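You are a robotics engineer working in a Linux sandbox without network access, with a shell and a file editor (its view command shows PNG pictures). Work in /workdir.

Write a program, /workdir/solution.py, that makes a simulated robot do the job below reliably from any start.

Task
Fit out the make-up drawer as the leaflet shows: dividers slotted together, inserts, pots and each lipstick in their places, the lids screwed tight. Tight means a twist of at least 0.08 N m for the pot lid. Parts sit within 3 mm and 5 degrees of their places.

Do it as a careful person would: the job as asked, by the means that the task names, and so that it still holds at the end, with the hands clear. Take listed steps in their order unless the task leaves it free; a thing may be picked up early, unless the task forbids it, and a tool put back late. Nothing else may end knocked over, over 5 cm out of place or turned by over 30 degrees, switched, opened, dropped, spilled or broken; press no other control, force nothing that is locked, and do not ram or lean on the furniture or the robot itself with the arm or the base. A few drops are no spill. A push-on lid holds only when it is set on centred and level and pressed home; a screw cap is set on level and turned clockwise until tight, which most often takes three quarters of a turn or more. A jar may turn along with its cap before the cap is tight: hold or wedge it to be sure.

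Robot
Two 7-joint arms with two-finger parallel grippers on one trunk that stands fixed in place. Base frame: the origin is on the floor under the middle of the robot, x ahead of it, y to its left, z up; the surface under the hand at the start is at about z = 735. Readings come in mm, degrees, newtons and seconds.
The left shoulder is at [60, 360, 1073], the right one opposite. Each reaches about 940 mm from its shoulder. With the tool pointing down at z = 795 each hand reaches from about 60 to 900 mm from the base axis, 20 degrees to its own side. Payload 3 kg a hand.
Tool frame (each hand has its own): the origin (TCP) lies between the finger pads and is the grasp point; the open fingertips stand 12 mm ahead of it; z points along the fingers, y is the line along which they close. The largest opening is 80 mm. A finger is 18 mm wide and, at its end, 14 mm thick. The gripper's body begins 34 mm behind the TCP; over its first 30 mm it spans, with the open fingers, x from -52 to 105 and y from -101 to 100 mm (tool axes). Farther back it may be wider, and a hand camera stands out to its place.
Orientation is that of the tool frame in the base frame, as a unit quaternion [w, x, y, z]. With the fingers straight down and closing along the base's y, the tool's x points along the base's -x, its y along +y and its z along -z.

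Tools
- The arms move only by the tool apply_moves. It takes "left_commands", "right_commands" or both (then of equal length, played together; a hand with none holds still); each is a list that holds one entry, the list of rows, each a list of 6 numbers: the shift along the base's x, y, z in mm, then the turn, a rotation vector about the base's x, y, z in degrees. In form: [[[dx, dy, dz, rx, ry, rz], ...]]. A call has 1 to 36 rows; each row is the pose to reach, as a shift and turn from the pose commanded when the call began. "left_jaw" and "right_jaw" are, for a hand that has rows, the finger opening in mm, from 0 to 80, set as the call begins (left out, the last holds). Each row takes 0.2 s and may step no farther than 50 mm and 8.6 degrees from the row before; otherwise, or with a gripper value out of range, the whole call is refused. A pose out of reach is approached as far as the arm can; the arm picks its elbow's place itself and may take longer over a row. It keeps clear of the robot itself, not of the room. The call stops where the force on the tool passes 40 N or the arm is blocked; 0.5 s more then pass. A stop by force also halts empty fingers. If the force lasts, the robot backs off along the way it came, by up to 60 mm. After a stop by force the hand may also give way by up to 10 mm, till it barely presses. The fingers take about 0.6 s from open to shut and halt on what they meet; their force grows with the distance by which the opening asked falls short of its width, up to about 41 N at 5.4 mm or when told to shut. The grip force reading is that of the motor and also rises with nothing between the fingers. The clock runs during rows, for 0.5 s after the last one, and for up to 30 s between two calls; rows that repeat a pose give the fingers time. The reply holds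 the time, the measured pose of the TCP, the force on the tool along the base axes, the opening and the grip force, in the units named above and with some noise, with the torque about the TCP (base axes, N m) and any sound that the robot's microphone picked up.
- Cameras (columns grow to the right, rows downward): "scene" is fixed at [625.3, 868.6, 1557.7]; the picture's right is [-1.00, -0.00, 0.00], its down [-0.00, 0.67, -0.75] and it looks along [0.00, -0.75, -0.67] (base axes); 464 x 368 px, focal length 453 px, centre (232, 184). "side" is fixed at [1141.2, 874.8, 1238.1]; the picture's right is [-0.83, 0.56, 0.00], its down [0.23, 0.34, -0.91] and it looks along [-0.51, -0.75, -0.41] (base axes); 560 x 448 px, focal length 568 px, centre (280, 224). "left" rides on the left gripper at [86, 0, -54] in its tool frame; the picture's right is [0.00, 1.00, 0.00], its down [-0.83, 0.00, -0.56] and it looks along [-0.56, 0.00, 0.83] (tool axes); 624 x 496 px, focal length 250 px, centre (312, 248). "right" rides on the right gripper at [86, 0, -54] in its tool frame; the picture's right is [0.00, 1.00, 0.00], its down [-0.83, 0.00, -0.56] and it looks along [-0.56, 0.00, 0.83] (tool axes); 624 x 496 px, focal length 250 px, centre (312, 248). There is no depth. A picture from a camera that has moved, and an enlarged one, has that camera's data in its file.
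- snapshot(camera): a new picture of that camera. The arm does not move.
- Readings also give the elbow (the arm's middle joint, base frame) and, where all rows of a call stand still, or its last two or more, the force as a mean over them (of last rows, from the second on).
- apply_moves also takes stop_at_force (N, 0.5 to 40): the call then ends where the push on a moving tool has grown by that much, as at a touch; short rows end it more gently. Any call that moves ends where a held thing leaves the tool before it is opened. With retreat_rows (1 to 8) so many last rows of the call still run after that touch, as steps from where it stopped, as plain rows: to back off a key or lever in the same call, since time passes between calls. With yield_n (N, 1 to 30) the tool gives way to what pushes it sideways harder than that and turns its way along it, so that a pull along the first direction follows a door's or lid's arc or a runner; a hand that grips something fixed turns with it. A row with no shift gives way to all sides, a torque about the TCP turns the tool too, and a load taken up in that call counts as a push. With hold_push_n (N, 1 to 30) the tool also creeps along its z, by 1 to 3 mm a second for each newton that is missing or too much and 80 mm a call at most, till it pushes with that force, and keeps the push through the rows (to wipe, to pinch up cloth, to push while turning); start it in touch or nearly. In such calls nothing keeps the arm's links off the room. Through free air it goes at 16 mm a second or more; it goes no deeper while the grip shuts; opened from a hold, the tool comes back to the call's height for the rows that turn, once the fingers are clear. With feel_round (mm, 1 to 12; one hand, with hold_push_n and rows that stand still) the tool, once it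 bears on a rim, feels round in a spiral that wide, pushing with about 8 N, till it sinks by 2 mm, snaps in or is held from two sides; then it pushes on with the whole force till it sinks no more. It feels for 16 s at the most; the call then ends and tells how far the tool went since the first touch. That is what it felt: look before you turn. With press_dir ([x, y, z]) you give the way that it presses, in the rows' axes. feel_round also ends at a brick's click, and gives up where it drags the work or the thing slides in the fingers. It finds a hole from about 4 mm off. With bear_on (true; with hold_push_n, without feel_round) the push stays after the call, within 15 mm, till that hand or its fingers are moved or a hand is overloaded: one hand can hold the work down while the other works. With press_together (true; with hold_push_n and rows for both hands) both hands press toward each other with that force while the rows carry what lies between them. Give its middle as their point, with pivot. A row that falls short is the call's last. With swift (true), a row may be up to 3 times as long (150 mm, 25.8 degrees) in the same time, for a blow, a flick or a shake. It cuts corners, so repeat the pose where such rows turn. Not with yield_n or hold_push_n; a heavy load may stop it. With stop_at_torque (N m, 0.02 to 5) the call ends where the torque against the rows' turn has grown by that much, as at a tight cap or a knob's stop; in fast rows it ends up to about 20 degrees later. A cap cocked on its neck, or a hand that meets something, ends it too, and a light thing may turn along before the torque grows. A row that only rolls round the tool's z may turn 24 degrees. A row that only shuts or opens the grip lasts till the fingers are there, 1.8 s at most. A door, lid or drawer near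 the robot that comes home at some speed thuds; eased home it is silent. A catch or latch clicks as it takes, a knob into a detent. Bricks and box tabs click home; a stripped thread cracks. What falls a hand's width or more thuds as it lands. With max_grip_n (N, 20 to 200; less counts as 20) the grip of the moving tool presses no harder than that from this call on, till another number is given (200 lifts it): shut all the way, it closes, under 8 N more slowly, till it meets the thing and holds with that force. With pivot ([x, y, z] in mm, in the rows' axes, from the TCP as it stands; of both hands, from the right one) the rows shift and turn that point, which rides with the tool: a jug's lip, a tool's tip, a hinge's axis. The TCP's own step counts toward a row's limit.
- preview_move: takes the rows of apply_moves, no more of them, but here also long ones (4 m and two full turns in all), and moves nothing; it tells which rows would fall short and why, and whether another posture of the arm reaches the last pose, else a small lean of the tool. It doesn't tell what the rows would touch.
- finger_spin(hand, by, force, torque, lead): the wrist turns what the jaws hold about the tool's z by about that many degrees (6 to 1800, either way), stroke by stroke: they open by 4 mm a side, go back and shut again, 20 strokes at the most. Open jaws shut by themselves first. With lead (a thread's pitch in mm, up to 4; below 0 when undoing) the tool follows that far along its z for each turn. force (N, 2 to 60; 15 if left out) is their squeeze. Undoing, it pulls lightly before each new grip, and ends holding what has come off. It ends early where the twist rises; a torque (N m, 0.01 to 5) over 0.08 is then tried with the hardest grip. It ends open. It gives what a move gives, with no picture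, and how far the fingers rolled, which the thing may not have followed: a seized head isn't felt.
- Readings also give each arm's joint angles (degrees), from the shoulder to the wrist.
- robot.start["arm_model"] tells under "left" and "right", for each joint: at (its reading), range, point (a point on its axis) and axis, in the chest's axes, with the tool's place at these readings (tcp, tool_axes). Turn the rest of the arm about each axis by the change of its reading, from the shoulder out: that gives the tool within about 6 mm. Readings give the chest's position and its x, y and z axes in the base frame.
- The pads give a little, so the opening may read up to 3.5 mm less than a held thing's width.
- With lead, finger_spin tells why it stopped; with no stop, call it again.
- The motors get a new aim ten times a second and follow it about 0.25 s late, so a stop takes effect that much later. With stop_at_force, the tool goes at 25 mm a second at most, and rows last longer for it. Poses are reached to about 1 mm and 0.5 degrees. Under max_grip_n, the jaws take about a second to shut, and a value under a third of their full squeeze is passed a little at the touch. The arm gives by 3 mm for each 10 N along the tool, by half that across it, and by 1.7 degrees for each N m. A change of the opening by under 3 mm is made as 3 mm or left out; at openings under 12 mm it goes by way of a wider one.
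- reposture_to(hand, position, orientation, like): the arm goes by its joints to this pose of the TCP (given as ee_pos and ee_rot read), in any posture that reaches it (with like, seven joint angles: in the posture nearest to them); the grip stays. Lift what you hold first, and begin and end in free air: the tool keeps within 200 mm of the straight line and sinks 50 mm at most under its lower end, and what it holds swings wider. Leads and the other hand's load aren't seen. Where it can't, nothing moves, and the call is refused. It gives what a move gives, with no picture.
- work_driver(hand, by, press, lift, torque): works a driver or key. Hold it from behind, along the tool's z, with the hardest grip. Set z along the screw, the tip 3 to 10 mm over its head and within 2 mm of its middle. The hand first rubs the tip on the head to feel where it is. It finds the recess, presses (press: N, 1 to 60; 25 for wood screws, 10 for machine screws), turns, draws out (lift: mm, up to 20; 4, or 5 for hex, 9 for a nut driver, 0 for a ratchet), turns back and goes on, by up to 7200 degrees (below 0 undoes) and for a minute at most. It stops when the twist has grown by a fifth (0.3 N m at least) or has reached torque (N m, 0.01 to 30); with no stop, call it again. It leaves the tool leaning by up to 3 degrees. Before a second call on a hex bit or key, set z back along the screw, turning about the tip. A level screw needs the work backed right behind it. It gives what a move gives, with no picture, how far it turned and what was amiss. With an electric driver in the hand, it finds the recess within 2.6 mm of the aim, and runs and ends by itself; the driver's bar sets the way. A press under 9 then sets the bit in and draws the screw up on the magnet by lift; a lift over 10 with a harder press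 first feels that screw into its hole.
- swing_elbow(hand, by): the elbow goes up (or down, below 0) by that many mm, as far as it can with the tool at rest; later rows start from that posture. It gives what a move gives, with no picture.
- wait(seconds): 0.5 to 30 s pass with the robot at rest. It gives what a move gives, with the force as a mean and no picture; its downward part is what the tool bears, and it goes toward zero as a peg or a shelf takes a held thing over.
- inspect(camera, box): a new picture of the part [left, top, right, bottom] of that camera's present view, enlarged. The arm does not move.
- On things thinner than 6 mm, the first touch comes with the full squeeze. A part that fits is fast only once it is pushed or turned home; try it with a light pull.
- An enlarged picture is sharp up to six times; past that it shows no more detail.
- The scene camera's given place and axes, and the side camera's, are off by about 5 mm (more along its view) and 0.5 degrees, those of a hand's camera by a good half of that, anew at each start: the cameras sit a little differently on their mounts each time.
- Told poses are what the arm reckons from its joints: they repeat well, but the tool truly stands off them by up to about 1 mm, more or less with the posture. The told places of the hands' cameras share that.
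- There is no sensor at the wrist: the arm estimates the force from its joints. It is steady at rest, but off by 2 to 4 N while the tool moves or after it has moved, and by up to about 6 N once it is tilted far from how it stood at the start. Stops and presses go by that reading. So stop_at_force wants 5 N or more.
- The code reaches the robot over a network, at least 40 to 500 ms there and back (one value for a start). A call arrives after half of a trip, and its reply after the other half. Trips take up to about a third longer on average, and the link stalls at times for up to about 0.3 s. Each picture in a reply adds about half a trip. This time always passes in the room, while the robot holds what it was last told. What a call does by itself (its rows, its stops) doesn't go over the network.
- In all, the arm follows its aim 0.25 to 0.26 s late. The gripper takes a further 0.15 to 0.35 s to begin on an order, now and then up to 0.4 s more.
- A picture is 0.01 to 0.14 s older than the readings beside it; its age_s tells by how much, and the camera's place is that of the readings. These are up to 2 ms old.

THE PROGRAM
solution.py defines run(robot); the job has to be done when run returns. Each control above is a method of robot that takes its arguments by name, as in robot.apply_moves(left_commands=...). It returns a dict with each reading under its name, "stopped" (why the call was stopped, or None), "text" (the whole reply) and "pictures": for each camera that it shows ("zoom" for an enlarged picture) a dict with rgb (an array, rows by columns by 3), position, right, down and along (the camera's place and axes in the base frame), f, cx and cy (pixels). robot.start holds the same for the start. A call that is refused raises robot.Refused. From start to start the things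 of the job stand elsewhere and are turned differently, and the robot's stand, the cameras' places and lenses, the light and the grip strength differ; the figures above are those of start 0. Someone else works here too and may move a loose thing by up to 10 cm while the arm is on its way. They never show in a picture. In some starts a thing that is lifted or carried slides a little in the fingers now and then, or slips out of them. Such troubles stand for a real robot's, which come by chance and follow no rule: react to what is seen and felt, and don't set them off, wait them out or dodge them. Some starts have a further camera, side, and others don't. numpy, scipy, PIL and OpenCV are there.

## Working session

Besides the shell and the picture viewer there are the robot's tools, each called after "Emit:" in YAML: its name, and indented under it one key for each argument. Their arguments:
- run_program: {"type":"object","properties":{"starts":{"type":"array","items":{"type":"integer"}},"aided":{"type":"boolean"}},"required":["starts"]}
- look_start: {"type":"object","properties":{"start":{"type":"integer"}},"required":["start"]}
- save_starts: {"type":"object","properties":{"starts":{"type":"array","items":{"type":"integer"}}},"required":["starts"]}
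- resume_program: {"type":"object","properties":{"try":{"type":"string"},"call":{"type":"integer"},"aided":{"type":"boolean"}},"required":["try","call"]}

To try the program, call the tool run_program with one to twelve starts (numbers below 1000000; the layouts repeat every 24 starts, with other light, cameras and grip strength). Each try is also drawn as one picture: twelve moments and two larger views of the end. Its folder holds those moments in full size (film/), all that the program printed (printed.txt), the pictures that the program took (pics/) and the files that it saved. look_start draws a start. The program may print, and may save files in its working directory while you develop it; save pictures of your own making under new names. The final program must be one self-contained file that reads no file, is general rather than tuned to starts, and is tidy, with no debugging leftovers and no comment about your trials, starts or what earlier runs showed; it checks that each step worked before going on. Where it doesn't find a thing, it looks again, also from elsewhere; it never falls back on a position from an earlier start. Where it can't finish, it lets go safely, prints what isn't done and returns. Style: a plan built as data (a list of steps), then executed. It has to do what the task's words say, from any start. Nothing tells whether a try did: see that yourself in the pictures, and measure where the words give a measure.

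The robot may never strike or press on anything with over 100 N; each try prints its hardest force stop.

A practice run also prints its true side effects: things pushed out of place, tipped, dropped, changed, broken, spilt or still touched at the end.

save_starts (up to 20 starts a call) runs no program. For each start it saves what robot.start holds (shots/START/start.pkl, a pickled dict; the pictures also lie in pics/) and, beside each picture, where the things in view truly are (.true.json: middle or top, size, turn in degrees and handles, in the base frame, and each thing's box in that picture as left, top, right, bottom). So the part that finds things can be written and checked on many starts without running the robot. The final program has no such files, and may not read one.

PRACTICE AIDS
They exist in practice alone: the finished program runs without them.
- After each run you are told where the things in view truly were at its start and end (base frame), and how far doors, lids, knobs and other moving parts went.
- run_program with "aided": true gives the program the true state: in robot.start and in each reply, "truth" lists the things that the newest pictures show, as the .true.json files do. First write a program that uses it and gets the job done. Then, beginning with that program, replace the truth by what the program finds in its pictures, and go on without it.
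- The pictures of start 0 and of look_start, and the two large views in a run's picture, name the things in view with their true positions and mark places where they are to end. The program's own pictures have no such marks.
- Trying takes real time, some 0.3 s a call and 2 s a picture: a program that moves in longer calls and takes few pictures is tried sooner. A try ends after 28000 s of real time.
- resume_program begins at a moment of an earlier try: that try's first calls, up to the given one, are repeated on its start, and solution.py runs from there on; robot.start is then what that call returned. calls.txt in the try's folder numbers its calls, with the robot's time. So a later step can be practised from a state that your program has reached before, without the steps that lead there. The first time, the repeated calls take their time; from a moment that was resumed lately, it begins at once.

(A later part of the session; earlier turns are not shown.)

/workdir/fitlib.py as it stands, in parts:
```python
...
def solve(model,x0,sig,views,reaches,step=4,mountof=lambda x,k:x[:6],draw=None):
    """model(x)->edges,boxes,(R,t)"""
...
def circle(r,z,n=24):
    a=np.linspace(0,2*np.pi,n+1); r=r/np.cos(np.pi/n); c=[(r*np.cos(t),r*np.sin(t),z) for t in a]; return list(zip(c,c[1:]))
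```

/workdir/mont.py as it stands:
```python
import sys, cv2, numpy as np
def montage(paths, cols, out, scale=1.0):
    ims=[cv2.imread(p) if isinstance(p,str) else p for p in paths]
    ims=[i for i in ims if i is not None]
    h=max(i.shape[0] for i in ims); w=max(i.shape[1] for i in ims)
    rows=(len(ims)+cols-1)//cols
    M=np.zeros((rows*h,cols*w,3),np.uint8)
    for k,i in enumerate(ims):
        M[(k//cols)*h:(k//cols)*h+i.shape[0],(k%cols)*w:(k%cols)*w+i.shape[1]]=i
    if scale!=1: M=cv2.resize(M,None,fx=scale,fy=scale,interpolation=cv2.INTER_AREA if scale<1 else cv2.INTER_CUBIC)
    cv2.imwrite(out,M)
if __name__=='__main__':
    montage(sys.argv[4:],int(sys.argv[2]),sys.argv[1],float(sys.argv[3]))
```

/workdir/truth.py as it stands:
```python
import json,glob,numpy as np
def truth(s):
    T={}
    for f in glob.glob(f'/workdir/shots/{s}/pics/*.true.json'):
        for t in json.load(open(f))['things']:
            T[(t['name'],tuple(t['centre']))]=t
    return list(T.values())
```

```bash
mkdir -p /workdir/src; cd /workdir/src; cat > a_geom.py <<'E'
# ---------------------------------------------------------------- geometry

def frame(x=0.0, y=0.0, z=0.0, yaw=0.0):
    """An upright pose as a 4 x 4 matrix."""
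    c, s = np.cos(np.radians(yaw)), np.sin(np.radians(yaw))
    return np.array([[c, -s, 0, x], [s, c, 0, y], [0, 0, 1, z], [0, 0, 0, 1.0]])


def twist(v):
    """The pose for a shift v[:3] and a rotation vector v[3:]."""
    pose = np.eye(4)
    pose[:3, :3] = Rotation.from_rotvec(v[3:], degrees=True).as_matrix()
    pose[:3, 3] = v[:3]
    return pose


def untwist(pose):
    return np.r_[pose[:3, 3], Rotation.from_matrix(pose[:3, :3]).as_rotvec(degrees=True)]


def apply(pose, points):
    return np.asarray(points, float) @ pose[:3, :3].T + pose[:3, 3]


def raised(pose, dz):
    return frame(z=dz) @ pose


def at_height(pose, z):
    return raised(pose, z - pose[2, 3])


def wrap(angle, period=360.0):
    return (angle + period / 2) % period - period / 2


def bearing(v):
    return np.degrees(np.arctan2(v[1], v[0]))


def yaw_of(pose):
    return bearing(pose[:, 0])


def tilt_of(pose):
    return np.degrees(np.arccos(np.clip(pose[2, 2], -1, 1)))


def levelled(pose, z):
    return frame(pose[0, 3], pose[1, 3], z, yaw_of(pose))


def apart(a, b):
    """Distance over the ground between two poses."""
    return norm(a[:2, 3] - b[:2, 3])


def tool_pose(x, y, z, heading, pitch=0.0):
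    """Fingers down, the camera looking along the heading; pitch swings the fingertips that way."""
    return frame(x, y, z, heading) @ twist([0, 0, 0, 0, 180 - pitch, 0])


def heading_of(tool):
    return bearing(tool[:, 1]) - 90


def pitch_of(tool):
    return np.degrees(np.arctan2(-tool[2, 0], -tool[2, 2]))


def rectangle(x0, x1, y0, y1):
    return np.array([[x0, y0], [x1, y0], [x1, y1], [x0, y1]], float)


def square(half, x=0.0, y=0.0):
    return rectangle(x - half, x + half, y - half, y + half)


def disc(radius, sides=16):
    a = np.arange(sides) * 2 * np.pi / sides
    return radius * np.c_[np.cos(a), np.sin(a)]


def outline_normals(polygon):
    d = np.roll(polygon, -1, 0) - polygon
    return np.c_[d[:, 1], -d[:, 0]] / (norm(d, axis=1, keepdims=True) + 1e-9)


def gap(a, b):
    """Clearance between two convex polygons, below zero where they overlap."""
    axes = np.vstack([outline_normals(a), outline_normals(b)])
    pa, pb = a @ axes.T, b @ axes.T
    return np.maximum(pa.min(0) - pb.max(0), pb.min(0) - pa.max(0)).max()


def hull(points):
    return cv2.convexHull(np.asarray(points, np.float32)[:, :2].copy())[:, 0].astype(float)


class Solid:
    """A convex prism: a counter-clockwise outline between two heights."""

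    def __init__(self, outline, z0, z1):
        n = outline_normals(outline)
        self.planes = np.vstack([np.c_[n, np.zeros(len(n)), (n * outline).sum(1)], [0, 0, 1, z1], [0, 0, -1, -z0]])
        self.corners = np.vstack([np.c_[outline, np.full(len(outline), z)] for z in (z0, z1)])

    def depth(self, points):
        """How far inside each point lies, below zero outside."""
        return (self.planes[:, 3] - points @ self.planes[:, :3].T).min(-1)

    def hides(self, points, eye, grow):
        room = self.planes[:, 3] + grow - points @ self.planes[:, :3].T
        rate = (eye - points) @ self.planes[:, :3].T
        t = room / np.where(abs(rate) < 1e-9, 1e-9, rate)
        enter = np.where(rate <= -1e-9, t, 0).max(1)
        leave = np.where(rate > -1e-9, t, 1).min(1)
        return enter < leave


def ring(outline, z):
    corners = np.c_[outline, np.full(len(outline), z)]
    return list(zip(corners, np.roll(corners, -1, 0)))


def posts(outline, z0, z1):
    return [((x, y, z0), (x, y, z1)) for x, y in outline]


class Shape:
    """A body: its solids, and points along the edges that a camera can see on it."""

    def __init__(self, solids, edges=(), step=2.0):
        self.solids = solids
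        self.corners = np.vstack([s.corners for s in solids])
        points, tangents = [np.zeros((0, 3))], [np.zeros((0, 3))]
        for a, b in np.array(edges, float):
            length = norm(b - a)
            n = max(1, int(length / step))
            trim = min(1.5 / length, 0.2)
            points.append(a + (b - a) * (trim + (1 - 2 * trim) * (np.arange(n)[:, None] + 0.5) / n))
            tangents.append(np.tile((b - a) / length, (n, 1)))
        self.points, self.tangents = np.vstack(points), np.vstack(tangents)

    def hides(self, pose, points, eye, grow):
        back = inv(pose)
        points, eye = apply(back, points), apply(back, eye)
        return np.any([s.hides(points, eye, grow) for s in self.solids], axis=0)

    def depth(self, pose, points):
        points = apply(inv(pose), points)
        return np.max([s.depth(points) for s in self.solids], axis=0)

    def footprint(self, pose):
        return hull(apply(pose, self.corners))


E
cat > b_shapes.py <<'E'
# ---------------------------------------------------------------- the things (origins under their middles)

def drawer_shape():
    inner, outer, panel = rectangle(-126, 126, -94, 94), rectangle(-138, 138, -106, 106), rectangle(-148, 148, -120, -106)
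    edges = ring(inner, FLOOR) + ring(inner, RIM) + ring(outer, RIM)[1:] + ring(panel, PANEL)
    grooves = [frame(x, 94 * s, 0, 90 * s) for x in (-64, 0, 64) for s in (-1, 1)]
    grooves += [frame(126 * s, y, 0, 90 - 90 * s) for y in (-32, 32) for s in (-1, 1)]
    for groove in grooves:
        sides = posts([(0, -2.35), (0, 2.35)], FLOOR, RIM) + ring(rectangle(0, 4.2, -2.35, 2.35), RIM)[:3]
        edges += [apply(groove, side) for side in sides]
    walls = [rectangle(-138, -126, -106, 106), rectangle(126, 138, -106, 106),
             rectangle(-126, 126, 94, 106), rectangle(-126, 126, -106, -94)]
    solids = [Solid(w, 0, RIM - 0.01) for w in walls] + [Solid(panel, 0, PANEL), Solid(inner, 0, FLOOR),
                                                         Solid(rectangle(-12, 12, -148, -120), 22, 46)]
    return Shape(solids, edges, 4.0)


def divider_shape(half, notches):
    body = rectangle(-half, half, -2, 2)
    ends = [-half + 0.5] + [x + s * 3.2 for x in notches for s in (-1, 1)] + [half - 0.5]
    edges = posts(body, 1, 27)
    for x0, x1 in zip(ends[::2], ends[1::2]):
        edges += ring(rectangle(x0, x1, -2, 2), DIVIDER_HEIGHT)
        edges += [((x, y, DIVIDER_HEIGHT), (x, y + 1, DIVIDER_HEIGHT)) for x in (x0, x1) for y in (-1.5, -0.5, 0.5)]
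    return Shape([Solid(body, 0, DIVIDER_HEIGHT)], edges, 4.0)


def rack_shape():
    base = rectangle(-65, 65, -84.5, 84.5)
    ribs = [rectangle(-65, 65, y - 8.4, y + 8.4) for y in RACK_SLOTS]
    edges = ring(base, 0) + ring(base, RACK_FLOOR) + [e for rib in ribs for e in ring(rib, RACK_RIBS)]
    return Shape([Solid(base, 0, RACK_FLOOR)] + [Solid(rib, 0, RACK_RIBS) for rib in ribs], edges, 4.0)


def stand_shape():
    low, high = rectangle(-28.3, 28.3, -28.3, 0), rectangle(-28.3, 28.3, 0, 28.3)
    edges = ring(square(28.3), 0.3) + ring(high, 39.7) + [e for k, e in enumerate(ring(low, 32.8)) if k != 2]
    edges += posts(low[:2], 0, 33) + posts(high[2:], 0, 40)
    for x, y in itertools.product((-13.5, 13.5), repeat=2):
        edges += ring(square(9.15, x, y), 40 if y > 0 else 33)
    return Shape([Solid(low, 0, 32.8), Solid(high, 0, 39.7)], edges)


def caddy_shape():
    edges = ring(square(28.3), 0.3) + ring(square(28.3), 37.4) + ring(square(25.5), 37.4) + posts(square(27.8), 0, 38)
    return Shape([Solid(square(27.8), 0, 37.4)], edges)


def pad_shape():
    edges = ring(square(28.2), 0.3) + ring(square(28.2), 30) + posts(square(28.1), 0, 30)
    solids = [Solid(square(28.1), 0, 30)]
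    for y in (-18.5, 0, 18.5):
        arc = [(y + 8 * np.cos(a), 31 + 8 * np.sin(a)) for a in np.linspace(0.2, np.pi - 0.2, 7)]
        edges += [((x, *a), (x, *b)) for x in (-27.5, 27.5) for a, b in zip(arc, arc[1:])]
        solids += [Solid(rectangle(-27.4, 27.4, y - 5.5, y + 5.5), 0, 37.5)]
    return Shape(solids, edges)


def pot_shape():
    edges = ring(square(27.1), 0.3) + ring(square(26.9), 25.3) + posts(square(26.9), 0, 25)
    edges += ring(disc(13.4, 36), POT_HEIGHT) + ring(disc(16.1, 36), 26)
    return Shape([Solid(square(26.9), 0, 25.3), Solid(disc(16), 0, POT_HEIGHT)], edges)


def lipstick_shape():
    edges = ring(square(8.2), 0.2) + ring(square(8.2), 17.6) + ring(square(7.9), 49.8)
    edges += posts(square(8.2), 0, 17.6) + posts(square(7.95), 17.6, 50)
    return Shape([Solid(square(8.2), 0, 17.6), Solid(square(7.95), 0, 49.8)], edges, 1.5)


def lid_shape():
    edges = ring(disc(19.85, 48), 0.2) + ring(disc(19.1, 48), 14.6)
    return Shape([Solid(disc(19.8), 0, 13.6), Solid(disc(19), 0, 14.6)], edges)


def hand_shape(opening):
    """The gripper in its tool frame, as it blocks the view."""
    solids = [Solid(rectangle(-22, 22, -101, 101), -110, -34)]
    for s in (-1, 1):
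        for y0, y1, z0, z1 in ((0, 14.5, -10, 12), (5, 21, -20, -10), (11, 27, -34, -20)):
            solids.append(Solid(rectangle(-10, 10, *sorted((s * (opening / 2 + y0), s * (opening / 2 + y1)))), z0, z1))
    return Shape(solids)


def hand_points(opening):
    """Points on the skin of the gripper, its camera and the wrist, in the tool frame."""
    half = opening / 2
    finger = [(x, s * (half + y), z) for s in (-1, 1) for x in (-9, -3, 3, 9)
              for y, z in ((0, 12), (7, 12), (14, 12), (14.5, 4), (14.5, -8), (21, -18), (27, -26))]
    body = itertools.product((-21, 0, 21), np.linspace(-101, 101, 21), (-34, -100))
    camera = [(x, y, z) for y in (-14, 0, 14) for x, z in ((98, -48), (78, -62), (114, -70), (-52, -56))]
    wrist = [(x, y, z) for x, y in disc(85, 12) for z in (-130, -200)]
    return np.array(finger + list(body) + camera + wrist, float)


E
cat > c_vision.py <<'E'
# ---------------------------------------------------------------- pictures and edge fitting

class View:
    """A picture with its camera. blockers: (shape, pose) pairs that stood in the way when it was taken."""

    def __init__(self, picture, mount=None, blockers=()):
        self.rgb = picture['rgb']
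        u, _, vt = np.linalg.svd(np.array([picture['right'], picture['down'], picture['along']], float).T)
        self.told = np.eye(4)
        self.told[:3, :3], self.told[:3, 3] = u @ vt, picture['position']
        self.pose = self.told if mount is None else self.told @ mount
        self.focal = picture['f']
        self.centre = np.array([picture['cx'], picture['cy']]) - 0.5
        self.blockers = list(blockers)

    @cached_property
    def tone(self):
        """The picture with its dark parts lifted, so that edges in shade count too."""
        return 16 * np.sqrt(self.rgb.astype(np.float32) + 8)

    @property
    def eye(self):
        return self.pose[:3, 3]

    def local(self, points):
        return (points - self.eye) @ self.pose[:3, :3]

    def project(self, points):
        q = self.local(points)
        return self.centre + self.focal * q[..., :2] / np.maximum(q[..., 2:], 1e-3)

    def shows(self, points, others=(), border=4):
        """Which points lie in the picture with nothing known in front of them."""
        uv = self.project(points)
        seen = ((uv > border) & (uv < np.array(self.rgb.shape[1::-1]) - 1 - border)).all(-1)
        for shape, pose in self.blockers + list(others):
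            if seen.any():
                seen[seen] = ~shape.hides(pose, points[seen], self.eye, 0.8)
        return seen


def pixels(image, uv):
    uv = uv.astype(np.float32)
    return cv2.remap(image, uv[..., 0], uv[..., 1], cv2.INTER_LINEAR, borderMode=cv2.BORDER_REPLICATE)


class Probe:
    """The edge strength of one view along lines that cross a shape's visible edges."""

    def __init__(self, view, shape, pose, reach, others):
        points, tangents = apply(pose, shape.points), shape.tangents @ pose[:3, :3].T
        self.view = view
        self.used = view.shows(points, others) & ~shape.hides(pose, points, view.eye, -0.3)
        points, tangents = points[self.used], tangents[self.used]
        self.count = len(points)
        if not self.count:
            return
        self.uv = view.project(points)
        along = view.project(points + 0.2 * tangents) - self.uv
        along /= norm(along, axis=1, keepdims=True) + 1e-9
        self.normal = along[:, ::-1] * [-1, 1]
        self.scale = view.focal / view.local(points)[:, 2]
        self.step = np.maximum(1.0, self.scale * reach / 40)
        self.half = int(np.ceil(max(2, (reach * self.scale / self.step).max())))
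        across = np.arange(-self.half - 2, self.half + 3)[None, :, None] * (self.normal * self.step[:, None])[:, None]
        line = np.mean([pixels(view.tone, (self.uv + k * along)[:, None] + across) for k in (-3, -1.5, 0, 1.5, 3)], 0)
        self.strength = norm(line[:, 2:] - line[:, :-2], axis=2) / 2

    def slopes(self, points, pivot):
        """Pixels across each edge per mm and degree that the body moves in the pivot frame."""
        q = self.view.local(points)
        pull = np.c_[self.normal, -(self.normal * q[:, :2]).sum(1) / q[:, 2]] * (self.view.focal / q[:, 2:])
        pull = pull @ self.view.pose[:3, :3].T @ pivot[:3, :3]
        return np.c_[pull, np.radians(np.cross(apply(inv(pivot), points), pull))]

    def peaks(self, reach):
        """The best edge on each line: its offset in pixels and whether it stands out."""
        g = self.strength
        offsets = np.arange(-self.half, self.half + 1) * self.step[:, None]
        limit = np.maximum(reach * self.scale, 2)[:, None]
        merit = g[:, 1:-1] * (g[:, 1:-1] >= g[:, 2:]) * (g[:, 1:-1] > g[:, :-2])
        merit = merit * np.exp(-(offsets / limit) ** 2) * (abs(offsets) <= limit)
        rows, k = np.arange(len(g)), merit.argmax(1)
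        a, b, c = g[rows, k], g[rows, k + 1], g[rows, k + 2]
        shift = np.clip(0.5 * (a - c) / np.minimum(a - 2 * b + c, -1e-6), -1, 1)
        return offsets[rows, k] + shift * self.step, (merit[rows, k] > 0) & (b > 1.8)


Fit = namedtuple('Fit', 'pose score count')


def vote(shape, pose, views, spans, pivot, others):
    """The pose within the spans, six half-ranges in the pivot frame, whose edges gather most contrast."""
    radius = norm(apply(inv(pivot) @ pose, shape.points), axis=1).mean()
    travel = np.asarray(spans, float) * np.r_[1, 1, 1, [np.radians(radius)] * 3]
    grain = max(0.5, travel.max() / 10)
    axes = [np.linspace(-s, s, 2 * int(np.ceil(t / grain)) + 1) for s, t in zip(spans, travel)]
    moves = np.stack(np.meshgrid(*axes, indexing='ij'), -1).reshape(-1, 6).astype(np.float32)
    total = np.zeros(len(moves))
    for view in views:
        probe = Probe(view, shape, pose, norm(travel) + 1, others)
        if probe.count:
            keep = np.arange(0, probe.count, probe.count // 400 + 1)
            slopes = (probe.slopes(apply(pose, shape.points[probe.used]), pivot) / probe.step[:, None])[keep]
            g = probe.strength[keep]
            g = ndimage.gaussian_filter1d(g / (g + 8), 0.4 * grain * np.median(probe.scale / probe.step), axis=1)
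            index = np.clip(np.rint(moves @ slopes.T.astype(np.float32)).astype(np.int32) + probe.half + 1, 0, g.shape[1] - 1)
            total += g[np.arange(len(keep)), index].sum(1) * probe.count / len(keep)
    return pivot @ twist(moves[total.argmax()]) @ inv(pivot) @ pose if total.any() else pose


def fit(shape, pose, views, sigma, spans=None, pivot=None, others=(), mount_sigma=None, reaches=(2.0, 1.2, 0.8, 0.8)):
    """Fit a shape's edges to pictures.

    sigma tells how free the pose is along and about the axes of the pivot frame (the pose itself unless given).
    With mount_sigma the views' common camera mount is fitted too. The score is the share of visible edge points
    that have an edge under them."""
    offset = np.eye(4) if pivot is None else inv(pose) @ pivot
    if spans is not None:
        pose = vote(shape, pose, views, spans, pose @ offset, others)
    prior = 1 / np.maximum(np.r_[sigma, np.zeros(6) if mount_sigma is None else mount_sigma], 1e-4) ** 2
    moved, score, count = np.zeros(12), 0.0, 0
    for reach in reaches:
        slopes, misses, floors, count = [], [], [], 0
        for view in views:
            probe = Probe(view, shape, pose, reach, others)
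            if probe.count:
                points = apply(pose, shape.points[probe.used])
                miss, found = probe.peaks(reach)
                both = np.c_[probe.slopes(points, pose @ offset), -probe.slopes(points, view.pose)]
                slopes.append((both / probe.scale[:, None])[found])
                misses.append((miss / probe.scale)[found])
                floors.append(0.5 / probe.scale[found])
                count += probe.count
        if sum(map(len, misses)) < 8:
            return Fit(pose, 0.0, count)
        slopes, misses, floors = np.vstack(slopes), np.concatenate(misses), np.concatenate(floors)
        step = np.zeros(12)
        for _ in range(5):
            noise = np.hypot(0.25, floors)
            weight = 1 / (1 + ((misses - slopes @ step) / np.hypot(0.25 * reach, floors)) ** 2) / noise ** 2 / 4
            step = np.linalg.solve((slopes.T * weight) @ slopes + np.diag(prior), slopes.T @ (weight * misses) - prior * moved)
        moved += step
        pose = pose @ offset @ twist(step[:6]) @ inv(offset)
        if mount_sigma is not None:
            for view in views:
                view.pose = view.pose @ twist(step[6:])
        score = (abs(misses - slopes @ step) < np.hypot(0.45, floors)).sum() / count
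    return Fit(pose, score, count)


E
cat > 0_head.py <<'E'
"""Fit out the make-up drawer: dividers, inserts, lipsticks, pots and lids, in the leaflet's order.

Lengths are in mm, angles in degrees, forces in newtons. Poses are 4 x 4 matrices in the base frame.
The drawer's frame lies under the middle of its floor, x to the right and y to the back as seen from the knob.
"""
import itertools
from collections import namedtuple
from functools import cached_property

import cv2
import numpy as np
from numpy.linalg import inv, norm
from scipy import ndimage
from scipy.spatial.transform import Rotation

TABLE = 735.0
FLOOR, RIM, PANEL = 6.0, 52.3, 68.5
DIVIDER_HEIGHT, POT_HEIGHT = 28.0, 36.0
RACK_FLOOR, RACK_RIBS, RACK_SLOTS = 10.0, 18.5, (-70, -35, 0, 35, 70)


E
cd ..; cat > dev.py <<'E'
import glob,sys,pickle,os
def load(upto='z'):
    src=''.join(open(f).read() for f in sorted(glob.glob('/workdir/src/*.py')) if os.path.basename(f)[0]<=upto)
    open('/workdir/tmp/_sol.py','w').write(src)
    sys.path.insert(0,'/workdir/tmp'); import _sol; return _sol
import numpy as np, cv2
np.set_printoptions(precision=2,suppress=True,linewidth=200)
def overlay(S,view,items,others=()):
    im=np.ascontiguousarray(view.rgb[...,::-1]).copy()
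    for shape,pose in items:
        pr=S.Probe(view,shape,pose,1.0,others)
        if not pr.count: continue
        m,ok=pr.peaks(1.0)
        for uv,mm,o,sc in zip(pr.uv,m,ok,pr.scale):
            cv2.circle(im,tuple((uv*16).round().astype(int)),12,(0,255,0) if o and abs(mm/sc)<np.hypot(.45,.5/sc) else (0,0,255),-1,cv2.LINE_AA,4)
    return im
E
cat > t1.py <<'E'
from dev import *; S=load()
from truth import truth
from mont import montage
import time
D=S.drawer_shape(); print(len(D.points))
def grid(x0,y0,nx,ny,step,z):
    X,Y=np.meshgrid(x0+np.arange(nx)*step,y0+np.arange(ny)*step); return np.dstack([X,Y,np.full(X.shape,z)])
def cands(view):
    step=6.; G=grid(100,-1000,190,334,step,S.TABLE+S.RIM)
    seen=view.shows(G.reshape(-1,3)).reshape(G.shape[:2])
    g=np.log(S.pixels(view.rgb,view.project(G)).astype(np.float32).min(2)+15)
    g=np.where(seen,g,np.median(g[seen])).astype(np.float32)
    K=grid(-180,-180,61,61,step,0); best=[]
    for yaw in range(0,180,4):
        L=S.apply(S.frame(yaw=-yaw),K); d=np.maximum(abs(L[...,0])-132,abs(L[...,1])-100)
        rim=abs(d)<6; fl=d<-65; out=(d>25)&(d<40)
        # floor as seen through the opening
        off=(view.eye[:2]*0)
        k=(rim/rim.sum()-.6*fl/fl.sum()-.4*out/out.sum()).astype(np.float32)
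        r=cv2.filter2D(g,-1,k); r[~seen]=0; i=np.unravel_index(r.argmax(),r.shape); best.append((r[i],*G[i][:2],yaw))
    return max(best)
for s in range(24):
    st=pickle.load(open(f'shots/{s}/start.pkl','rb')); t=truth(s)[0]; T=S.frame(*t['centre'][:2],735,t['yaw'])@S.frame(0,20.7)
    out=f'{s:2d} '
    for c in ('scene','side','left','right'):
        v=S.View(st['pictures'][c]); t0=time.time(); r,x,y,yaw=cands(v)
        fs=[S.fit(D,S.frame(x,y,735,yaw+k),[v],[10,10,5,0,0,5],spans=[20,20,0,0,0,5],reaches=(5,3,2,2)) for k in(0,180)]
        fs.sort(key=lambda f:-f.score); f=fs[0]
        out+=f'| {c[:2]} {r:.2f} e{S.apart(f.pose,T):4.0f} {S.wrap(S.yaw_of(f.pose)-t["yaw"]):4.0f} {f.score:.2f} {fs[1].score:.2f} '
    print(out,'%.1f'%(time.time()-t0))
E
python3 t1.py
```

```text
1019
 0 | sc 0.82 e 627   42 0.22 0.21 | si 0.80 e  12    0 0.90 0.68 | le 0.96 e 298   88 0.26 0.25 | ri 1.01 e 215   -2 0.26 0.26  0.2
 1 | sc 0.76 e 758   -1 0.27 0.26 | si 0.73 e   6   -0 0.85 0.57 | le 0.92 e 254  -99 0.27 0.21 | ri 0.94 e 227   91 0.42 0.34  0.2
 2 | sc 0.66 e   1    1 0.82 0.63 | si 0.69 e 594   -4 0.26 0.18 | le 1.01 e 444  176 0.29 0.26 | ri 0.89 e 205   77 0.34 0.27  0.2
 3 | sc 0.85 e  12    1 0.79 0.58 | si 0.67 e  64   -0 0.44 0.38 | le 0.84 e 303  -90 0.30 0.28 | ri 0.85 e 308  176 0.24 0.24  0.2
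 4 | sc 0.66 e   6   -1 0.84 0.70 | si 0.61 e 235  -82 0.30 0.25 | le 0.95 e 234   90 0.40 0.39 | ri 0.88 e 301   -7 0.26 0.24  0.2
 5 | sc 0.77 e 846  134 0.26 0.25 | si 0.69 e 323  -98 0.35 0.24 | le 0.81 e 250   81 0.27 0.23 | ri 0.93 e 301  137 0.22 0.20  0.2
 6 | sc 0.86 e 238  -95 0.25 0.24 | si 0.75 e 311  -97 0.30 0.26 | le 0.81 e 258   77 0.31 0.31 | ri 0.86 e 381  -65 0.26 0.22  0.2
 7 | sc 0.63 e 319   96 0.27 0.23 | si 0.56 e 359  178 0.32 0.24 | le 0.91 e 315   89 0.27 0.24 | ri 0.88 e 182  -17 0.24 0.23  0.2
 8 | sc 0.63 e  13    0 0.84 0.66 | si 0.58 e 264 -102 0.34 0.29 | le 0.85 e 231  -90 0.29 0.19 | ri 0.83 e 225  -25 0.23 0.21  0.3
 9 | sc 0.88 e 271 -180 0.36 0.33 | si 0.71 e   5    0 0.78 0.68 | le 0.68 e 271   15 0.17 0.17 | ri 1.00 e 231  101 0.25 0.22  0.2
10 | sc 0.91 e 700 -165 0.21 0.19 | si 0.95 e 246  179 0.32 0.31 | le 0.90 e 291  -91 0.31 0.27 | ri 0.83 e   2    0 0.83 0.70  0.3
11 | sc 0.76 e   8    0 0.82 0.57 | si 0.73 e   9    0 0.92 0.49 | le 1.01 e 577    6 0.28 0.21 | ri 0.90 e 377  -41 0.23 0.20  0.2
12 | sc 0.86 e   8    0 0.84 0.70 | si 0.75 e   6    0 0.83 0.68 | le 0.85 e   2   -0 0.56 0.49 | ri 0.82 e 403  146 0.20 0.18  0.3
13 | sc 0.90 e 256  -91 0.29 0.26 | si 0.67 e 262   95 0.36 0.35 | le 0.86 e 238   95 0.31 0.25 | ri 0.95 e 368  137 0.23 0.17  0.2
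14 | sc 0.83 e 457  179 0.29 0.25 | si 0.80 e 390  171 0.19 0.16 | le 0.80 e 361  127 0.27 0.22 | ri 0.73 e 451   85 0.13 0.11  0.2
15 | sc 0.78 e  13    0 0.83 0.69 | si 0.71 e   8    0 0.80 0.67 | le 0.88 e 639  126 0.22 0.21 | ri 0.92 e 231  -91 0.36 0.32  0.2
16 | sc 0.82 e  11   -1 0.82 0.56 | si 0.73 e  10   -0 0.82 0.56 | le 0.93 e 657   -2 0.30 0.28 | ri 0.82 e 262  137 0.23 0.18  0.2
17 | sc 0.68 e 582  157 0.18 0.16 | si 0.98 e1033    7 0.19 0.19 | le 0.96 e 538  165 0.16 0.14 | ri 1.06 e 302  171 0.20 0.18  0.2
18 | sc 0.64 e   4   -0 0.77 0.62 | si 0.90 e 271  -91 0.34 0.32 | le 0.77 e 302  162 0.22 0.22 | ri 0.70 e 520  -55 0.13 0.13  0.2
19 | sc 0.72 e 304   80 0.24 0.24 | si 0.69 e 194   -1 0.37 0.33 | le 0.76 e 265  179 0.25 0.24 | ri 0.73 e 322  138 0.21 0.20  0.2
20 | sc 0.83 e 233   93 0.30 0.29 | si 0.80 e   2    0 0.87 0.63 | le 0.97 e 240  -90 0.33 0.28 | ri 0.85 e 246    0 0.21 0.21  0.2
21 | sc 0.73 e   8   -0 0.86 0.78 | si 0.79 e 344  133 0.25 0.25 | le 1.01 e 567 -180 0.32 0.29 | ri 0.81 e 227  152 0.26 0.25  0.2
22 | sc 0.94 e 229   90 0.40 0.38 | si 0.77 e 271   10 0.25 0.23 | le 0.81 e 261  -86 0.20 0.17 | ri 1.00 e 346  180 0.23 0.22  0.2
23 | sc 0.80 e   9   -0 0.87 0.60 | si 0.82 e  11   -0 0.79 0.38 | le 0.69 e 855  157 0.25 0.21 | ri 0.91 e 365  130 0.25 0.22  0.2
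```

```bash
cd /workdir; cat > src/d_detect.py <<'E'
# ---------------------------------------------------------------- finding things

def ground(centre, half, step, z):
    """A level square grid of points around a centre."""
    ticks = np.arange(-int(half / step), int(half / step) + 1) * step
    x, y = np.meshgrid(centre[0] + ticks, centre[1] + ticks)
    return np.dstack([x, y, np.full(x.shape, z)])


def mean_under(image, mask):
    return cv2.filter2D(image, -1, (mask / mask.sum()).astype(np.float32), borderType=cv2.BORDER_REPLICATE)


def summits(score, count, spacing):
    """Indices of the highest peaks of a map that lie at least so many cells apart."""
    score, found = score.copy(), []
    rows, columns = np.indices(score.shape)
    for _ in range(count):
        i = np.unravel_index(score.argmax(), score.shape)
        found.append(i)
        score[np.hypot(rows - i[0], columns - i[1]) < spacing] = -np.inf
    return found


def spot_drawer(view):
    """The best fit of the drawer in one picture: a pale rim on four sides of a dark floor."""
    grid = ground((500, 0), 900, 6.0, TABLE + RIM)
    seen = view.shows(grid.reshape(-1, 3)).reshape(grid.shape[:2])
    pale = np.log(pixels(view.rgb, view.project(grid)).astype(np.float32).min(2) + 15)
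    pale[~seen] = np.median(pale)
    yaws, scores = np.arange(0, 180, 4), []
    for yaw in yaws:
        x, y, _ = np.moveaxis(apply(frame(yaw=-yaw), ground((0, 0), 180, 6.0, 0)), 2, 0)
        sides = [(abs(x - s * 132) < 6) & (abs(y) < 100) for s in (-1, 1)]
        sides += [(abs(y - s * 100) < 6) & (abs(x - t * 66) < 66) for s in (-1, 1) for t in (-1, 1)]
        floor = (abs(x) < 75) & (abs(y) < 45)
        scores.append(np.where(seen, np.min([mean_under(pale, s) for s in sides], 0) - mean_under(pale, floor), -9))
    best, which = np.max(scores, 0), np.argmax(scores, 0)
    fits = [fit(DRAWER, frame(*grid[i][:2], TABLE, yaws[which[i]] + turn), [view], [10, 10, 5, 0, 0, 5],
                spans=[25, 25, 0, 0, 0, 6], reaches=(5, 3, 2, 2)) for i in summits(best, 3, 8) for turn in (0, 180)]
    return max(fits, key=lambda f: f.score * (f.count > 300))


E
cat >> src/b_shapes.py <<'E'
DRAWER, RACK = drawer_shape(), rack_shape()


E
cat > t1.py <<'E'
from dev import *; S=load()
from truth import truth
import time
for s in range(24):
    st=pickle.load(open(f'shots/{s}/start.pkl','rb')); t=truth(s)[0]; T=S.frame(*t['centre'][:2],735,t['yaw'])@S.frame(0,20.7)
    out=f'{s:2d} '
    for c in ('scene','side','left','right'):
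        v=S.View(st['pictures'][c]); t0=time.time(); f=S.spot_drawer(v)
        out+=f'| {c[:2]} e{S.apart(f.pose,T):4.0f} {S.wrap(S.yaw_of(f.pose)-t["yaw"]):4.0f} {f.score:.2f} '
    print(out,'%.1f'%(time.time()-t0))
E
python3 t1.py
cat > exp.py <<'E'
def run(robot):
    s=robot.start
    def pv(rows,h='left'):
        r=robot.preview_move(**{h+'_commands':[rows]}); print({k:v for k,v in r.items() if k not in('text','pictures')},'|',r['text'][:300])
    pv([[0,0,-10,0,0,0]])
    pv([[0,0,0,0,0,-90],[0,0,0,0,0,-170],[0,0,0,0,0,-200]])
    pv([[0,0,0,0,0,-90],[0,0,0,0,0,-170],[0,0,0,0,0,160]])
    pv([[0,0,0,0,0,90],[0,0,0,0,0,130],[0,0,0,0,0,170]])
    pv([[0,-400,0,0,0,0]])
    pv([[-200,-200,-300,0,0,0],[-200,-300,-300,0,0,0],[-250,-100,-300,0,0,0]])
    pv([[x,150,-310,0,0,0] for x in range(340,400,5)])
    r=robot.apply_moves(left_commands=[[[45*i,0,-20*i,0,0,0] for i in range(1,11)]]); print(r['left_ee_pos'],r['stopped'],r['text'][:300],[k for k in r if 'short' in k])
    r=robot.apply_moves(left_commands=[[[-45*i,0,20*i,0,0,0] for i in range(1,6)]]); print(r['left_ee_pos'],r['stopped'])
E
cat explib.py exp.py > solution.py
```

```text
 0 | sc e   6   -0 0.87 | si e  12    0 0.90 | le e 320 -117 0.27 | ri e 242  -16 0.29  2.2
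 1 | sc e 273   89 0.33 | si e   6   -0 0.86 | le e 620  152 0.30 | ri e 267 -158 0.30  2.3
 2 | sc e 260    2 0.28 | si e   7    0 0.76 | le e 221 -104 0.36 | ri e 234   90 0.36  2.4
 3 | sc e 770  123 0.18 | si e   3   -0 0.71 | le e 269  -73 0.29 | ri e 313  170 0.34  2.3
 4 | sc e   6   -1 0.84 | si e 358   86 0.34 | le e 248  -96 0.29 | ri e 272  157 0.22  2.4
 5 | sc e   1   -0 0.82 | si e   7    1 0.84 | le e 303  140 0.24 | ri e 264  -15 0.31  2.2
 6 | sc e  12   -0 0.74 | si e  11    0 0.89 | le e 258   77 0.33 | ri e 385   91 0.25  2.5
 7 | sc e   4    0 0.86 | si e   9    1 0.79 | le e 499  179 0.26 | ri e 259   95 0.28  2.6
 8 | sc e  13    0 0.84 | si e  10    1 0.72 | le e 238  -82 0.27 | ri e 282    2 0.28  2.3
 9 | sc e 243   91 0.32 | si e   5    0 0.78 | le e 232  104 0.28 | ri e 231  -77 0.34  2.5
10 | sc e   5   -0 0.89 | si e   6    0 0.84 | le e 204    0 0.31 | ri e   2    0 0.83  2.5
11 | sc e   8    0 0.82 | si e   9    0 0.93 | le e 255  -89 0.26 | ri e 452   -4 0.30  2.6
12 | sc e   8    0 0.84 | si e   6    0 0.84 | le e   2   -0 0.56 | ri e 360  109 0.33  2.5
13 | sc e 256  -91 0.31 | si e   5    0 0.83 | le e 239   95 0.30 | ri e 331  135 0.26  2.4
14 | sc e  10   -0 0.79 | si e 275  151 0.28 | le e 351 -144 0.22 | ri e 418   84 0.22  2.4
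15 | sc e  13    0 0.84 | si e   8    0 0.81 | le e 355  105 0.29 | ri e 257  -22 0.32  2.7
16 | sc e  11   -1 0.81 | si e  12   -0 0.83 | le e   7   -0 0.84 | ri e 265  144 0.21  2.6
17 | sc e   6    0 0.83 | si e 267 -175 0.32 | le e 292  -91 0.22 | ri e 586   92 0.27  2.6
18 | sc e   4   -0 0.77 | si e   2   -0 0.67 | le e 349  117 0.20 | ri e 492  -69 0.16  2.5
19 | sc e 306 -106 0.32 | si e 195   -1 0.36 | le e 252   90 0.23 | ri e 259   90 0.28  2.7
20 | sc e   4   -1 0.93 | si e   2    0 0.88 | le e 240  -90 0.33 | ri e   3   -0 0.64  2.5
21 | sc e   8   -0 0.86 | si e   9   -0 0.67 | le e 559 -179 0.25 | ri e 262  -13 0.31  2.5
22 | sc e   9   -0 0.86 | si e1254   10 0.29 | le e 260  -67 0.22 | ri e 226   89 0.37  3.6
23 | sc e   9   -0 0.87 | si e  11   -1 0.78 | le e 619  -93 0.30 | ri e 249  -92 0.38  2.4
```

Emit:
run_program:
  starts: [0]

```text
start 0: the program ran to its end; ended at 6 s after 9 calls; force stops 0; side effects: none; picture: runs/012_start0/film.png
truly, at the start (base frame, mm): make-up drawer middle [658.0, 58.0, 769.0], turned -132.0 degrees; long divider middle [947.0, 310.0, 759.0], turned -47.0 degrees; long divider middle [922.0, 286.0, 759.0], turned -47.0 degrees; short divider middle [896.0, 263.0, 759.0], turned -47.0 degrees; short divider middle [870.0, 239.0, 759.0], turned -47.0 degrees; short divider middle [844.0, 215.0, 759.0], turned -47.0 degrees; lipstick stand middle [587.0, -165.0, 755.0], turned -116.0 degrees; ring pad middle [653.0, -245.0, 755.0], turned 143.0 degrees; pin caddy middle [482.0, -65.0, 754.0], turned 116.0 degrees; red lipstick middle [410.0, -90.0, 760.0], turned 60.0 degrees; orange lipstick middle [551.0, 196.0, 760.0], turned 70.0 degrees; black lipstick middle [346.0, -8.0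, 760.0], turned -85.0 degrees; blue lipstick middle [489.0, 146.0, 760.0], turned -112.0 degrees; square pot middle [302.0, -64.0, 753.0], turned 133.0 degrees; square pot middle [442.0, -151.0, 753.0], turned -148.0 degrees; square pot middle [496.0, -216.0, 753.0], turned 152.0 degrees
truly, at the end (base frame, mm): make-up drawer middle [658.0, 58.0, 769.0], turned -132.0 degrees; long divider middle [947.0, 310.0, 759.0], turned -47.0 degrees; long divider middle [922.0, 286.0, 759.0], turned -47.0 degrees; short divider middle [896.0, 263.0, 759.0], turned -47.0 degrees; short divider middle [870.0, 239.0, 759.0], turned -47.0 degrees; short divider middle [844.0, 215.0, 759.0], turned -47.0 degrees; lipstick stand middle [587.0, -165.0, 755.0], turned -116.0 degrees; ring pad middle [653.0, -245.0, 755.0], turned 143.0 degrees; pin caddy middle [482.0, -65.0, 754.0], turned 116.0 degrees; red lipstick middle [410.0, -90.0, 760.0], turned 60.0 degrees; orange lipstick middle [551.0, 196.0, 760.0], turned 70.0 degrees; black lipstick middle [346.0, -8.0, 760.0], turned -85.0 degrees; blue lipstick middle [489.0, 146.0, 760.0], turned -112.0 degrees; square pot middle [302.0, -64.0, 753.0], turned 133.0 degrees; square pot middle [442.0, -151.0, 753.0], turned -148.0 degrees; square pot middle [496.0, -216.0, 753.0], turned 152.0 degrees
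{'stopped': None, 'every row is in reach': ''} | every row is in reach
{'stopped': None, 'every row is in reach': ''} | every row is in reach
{'stopped': None, 'left hand would fall short': 'row 3 (row 3: joint 2, 7 at its end (1 is at the shoulder); short by 1.0 mm and 6.0 degrees; another posture of the arm reaches the last pose)'} | left hand would fall short: row 3 (row 3: joint 2, 7 at its end (1 is at the shoulder); short by 1.0 mm and 6.0 degrees; another posture of the arm reaches the last pose)
{'stopped': None, 'left hand would fall short': 'row 3 (row 3: joint 2, 7 at its end (1 is at the shoulder); short by 0.0 mm and 16.0 degrees; another posture of the arm reaches the last pose)'} | left hand would fall short: row 3 (row 3: joint 2, 7 at its end (1 is at the shoulder); short by 0.0 mm and 16.0 degrees; another posture of the arm reaches the last pose)
{'stopped': None, 'left hand would fall short': 'row 1 (row 1: the arm would meet the other arm; short by 89.0 mm and 0.0 degrees; no clear posture reaches the last pose from here)'} | left hand would fall short: row 1 (row 1: the arm would meet the other arm; short by 89.0 mm and 0.0 degrees; no clear posture reaches the last pose from here)
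{'stopped': None, 'every row is in reach': ''} | every row is in reach
{'stopped': None, 'left hand would fall short': 'row 10, 11, 12 (row 10: the arm is stretched; short by 6.0 mm and 0.0 degrees; no clear posture reaches the last pose from here; it does with the tool turned by [0.0, -30.0, 0.0] degrees about the base axes)'} | left hand would fall short: row 10, 11, 12 (row 10: the arm is stretched; short by 6.0 mm and 0.0 degrees; no clear posture reaches the last pose from here; it does with the tool turned by [0.0, -30.0, 0.0] degrees about the base axes)
[850.3, 206.8, 921.3] None time: 3.6
left_ee_pos: [850.3, 206.8, 921.3]
left_ee_rot: [0.0, 0.0, 1.0, 0.001]
left_wrist_force: [-0.8, -1.5, -0.4]
left_moment: [0.23, -0.09, -0.06]
left_gripper_width: 80.0
left_grip_force: 0.0
left_joint angles: [9.7, 70.3, 4.5, 28.1, -4.4, 81.7, 11.8]
left_elbow: [379.0, 298.9, 1102.0]
left ha []
[625.2, 207.0, 1021.7] None
```

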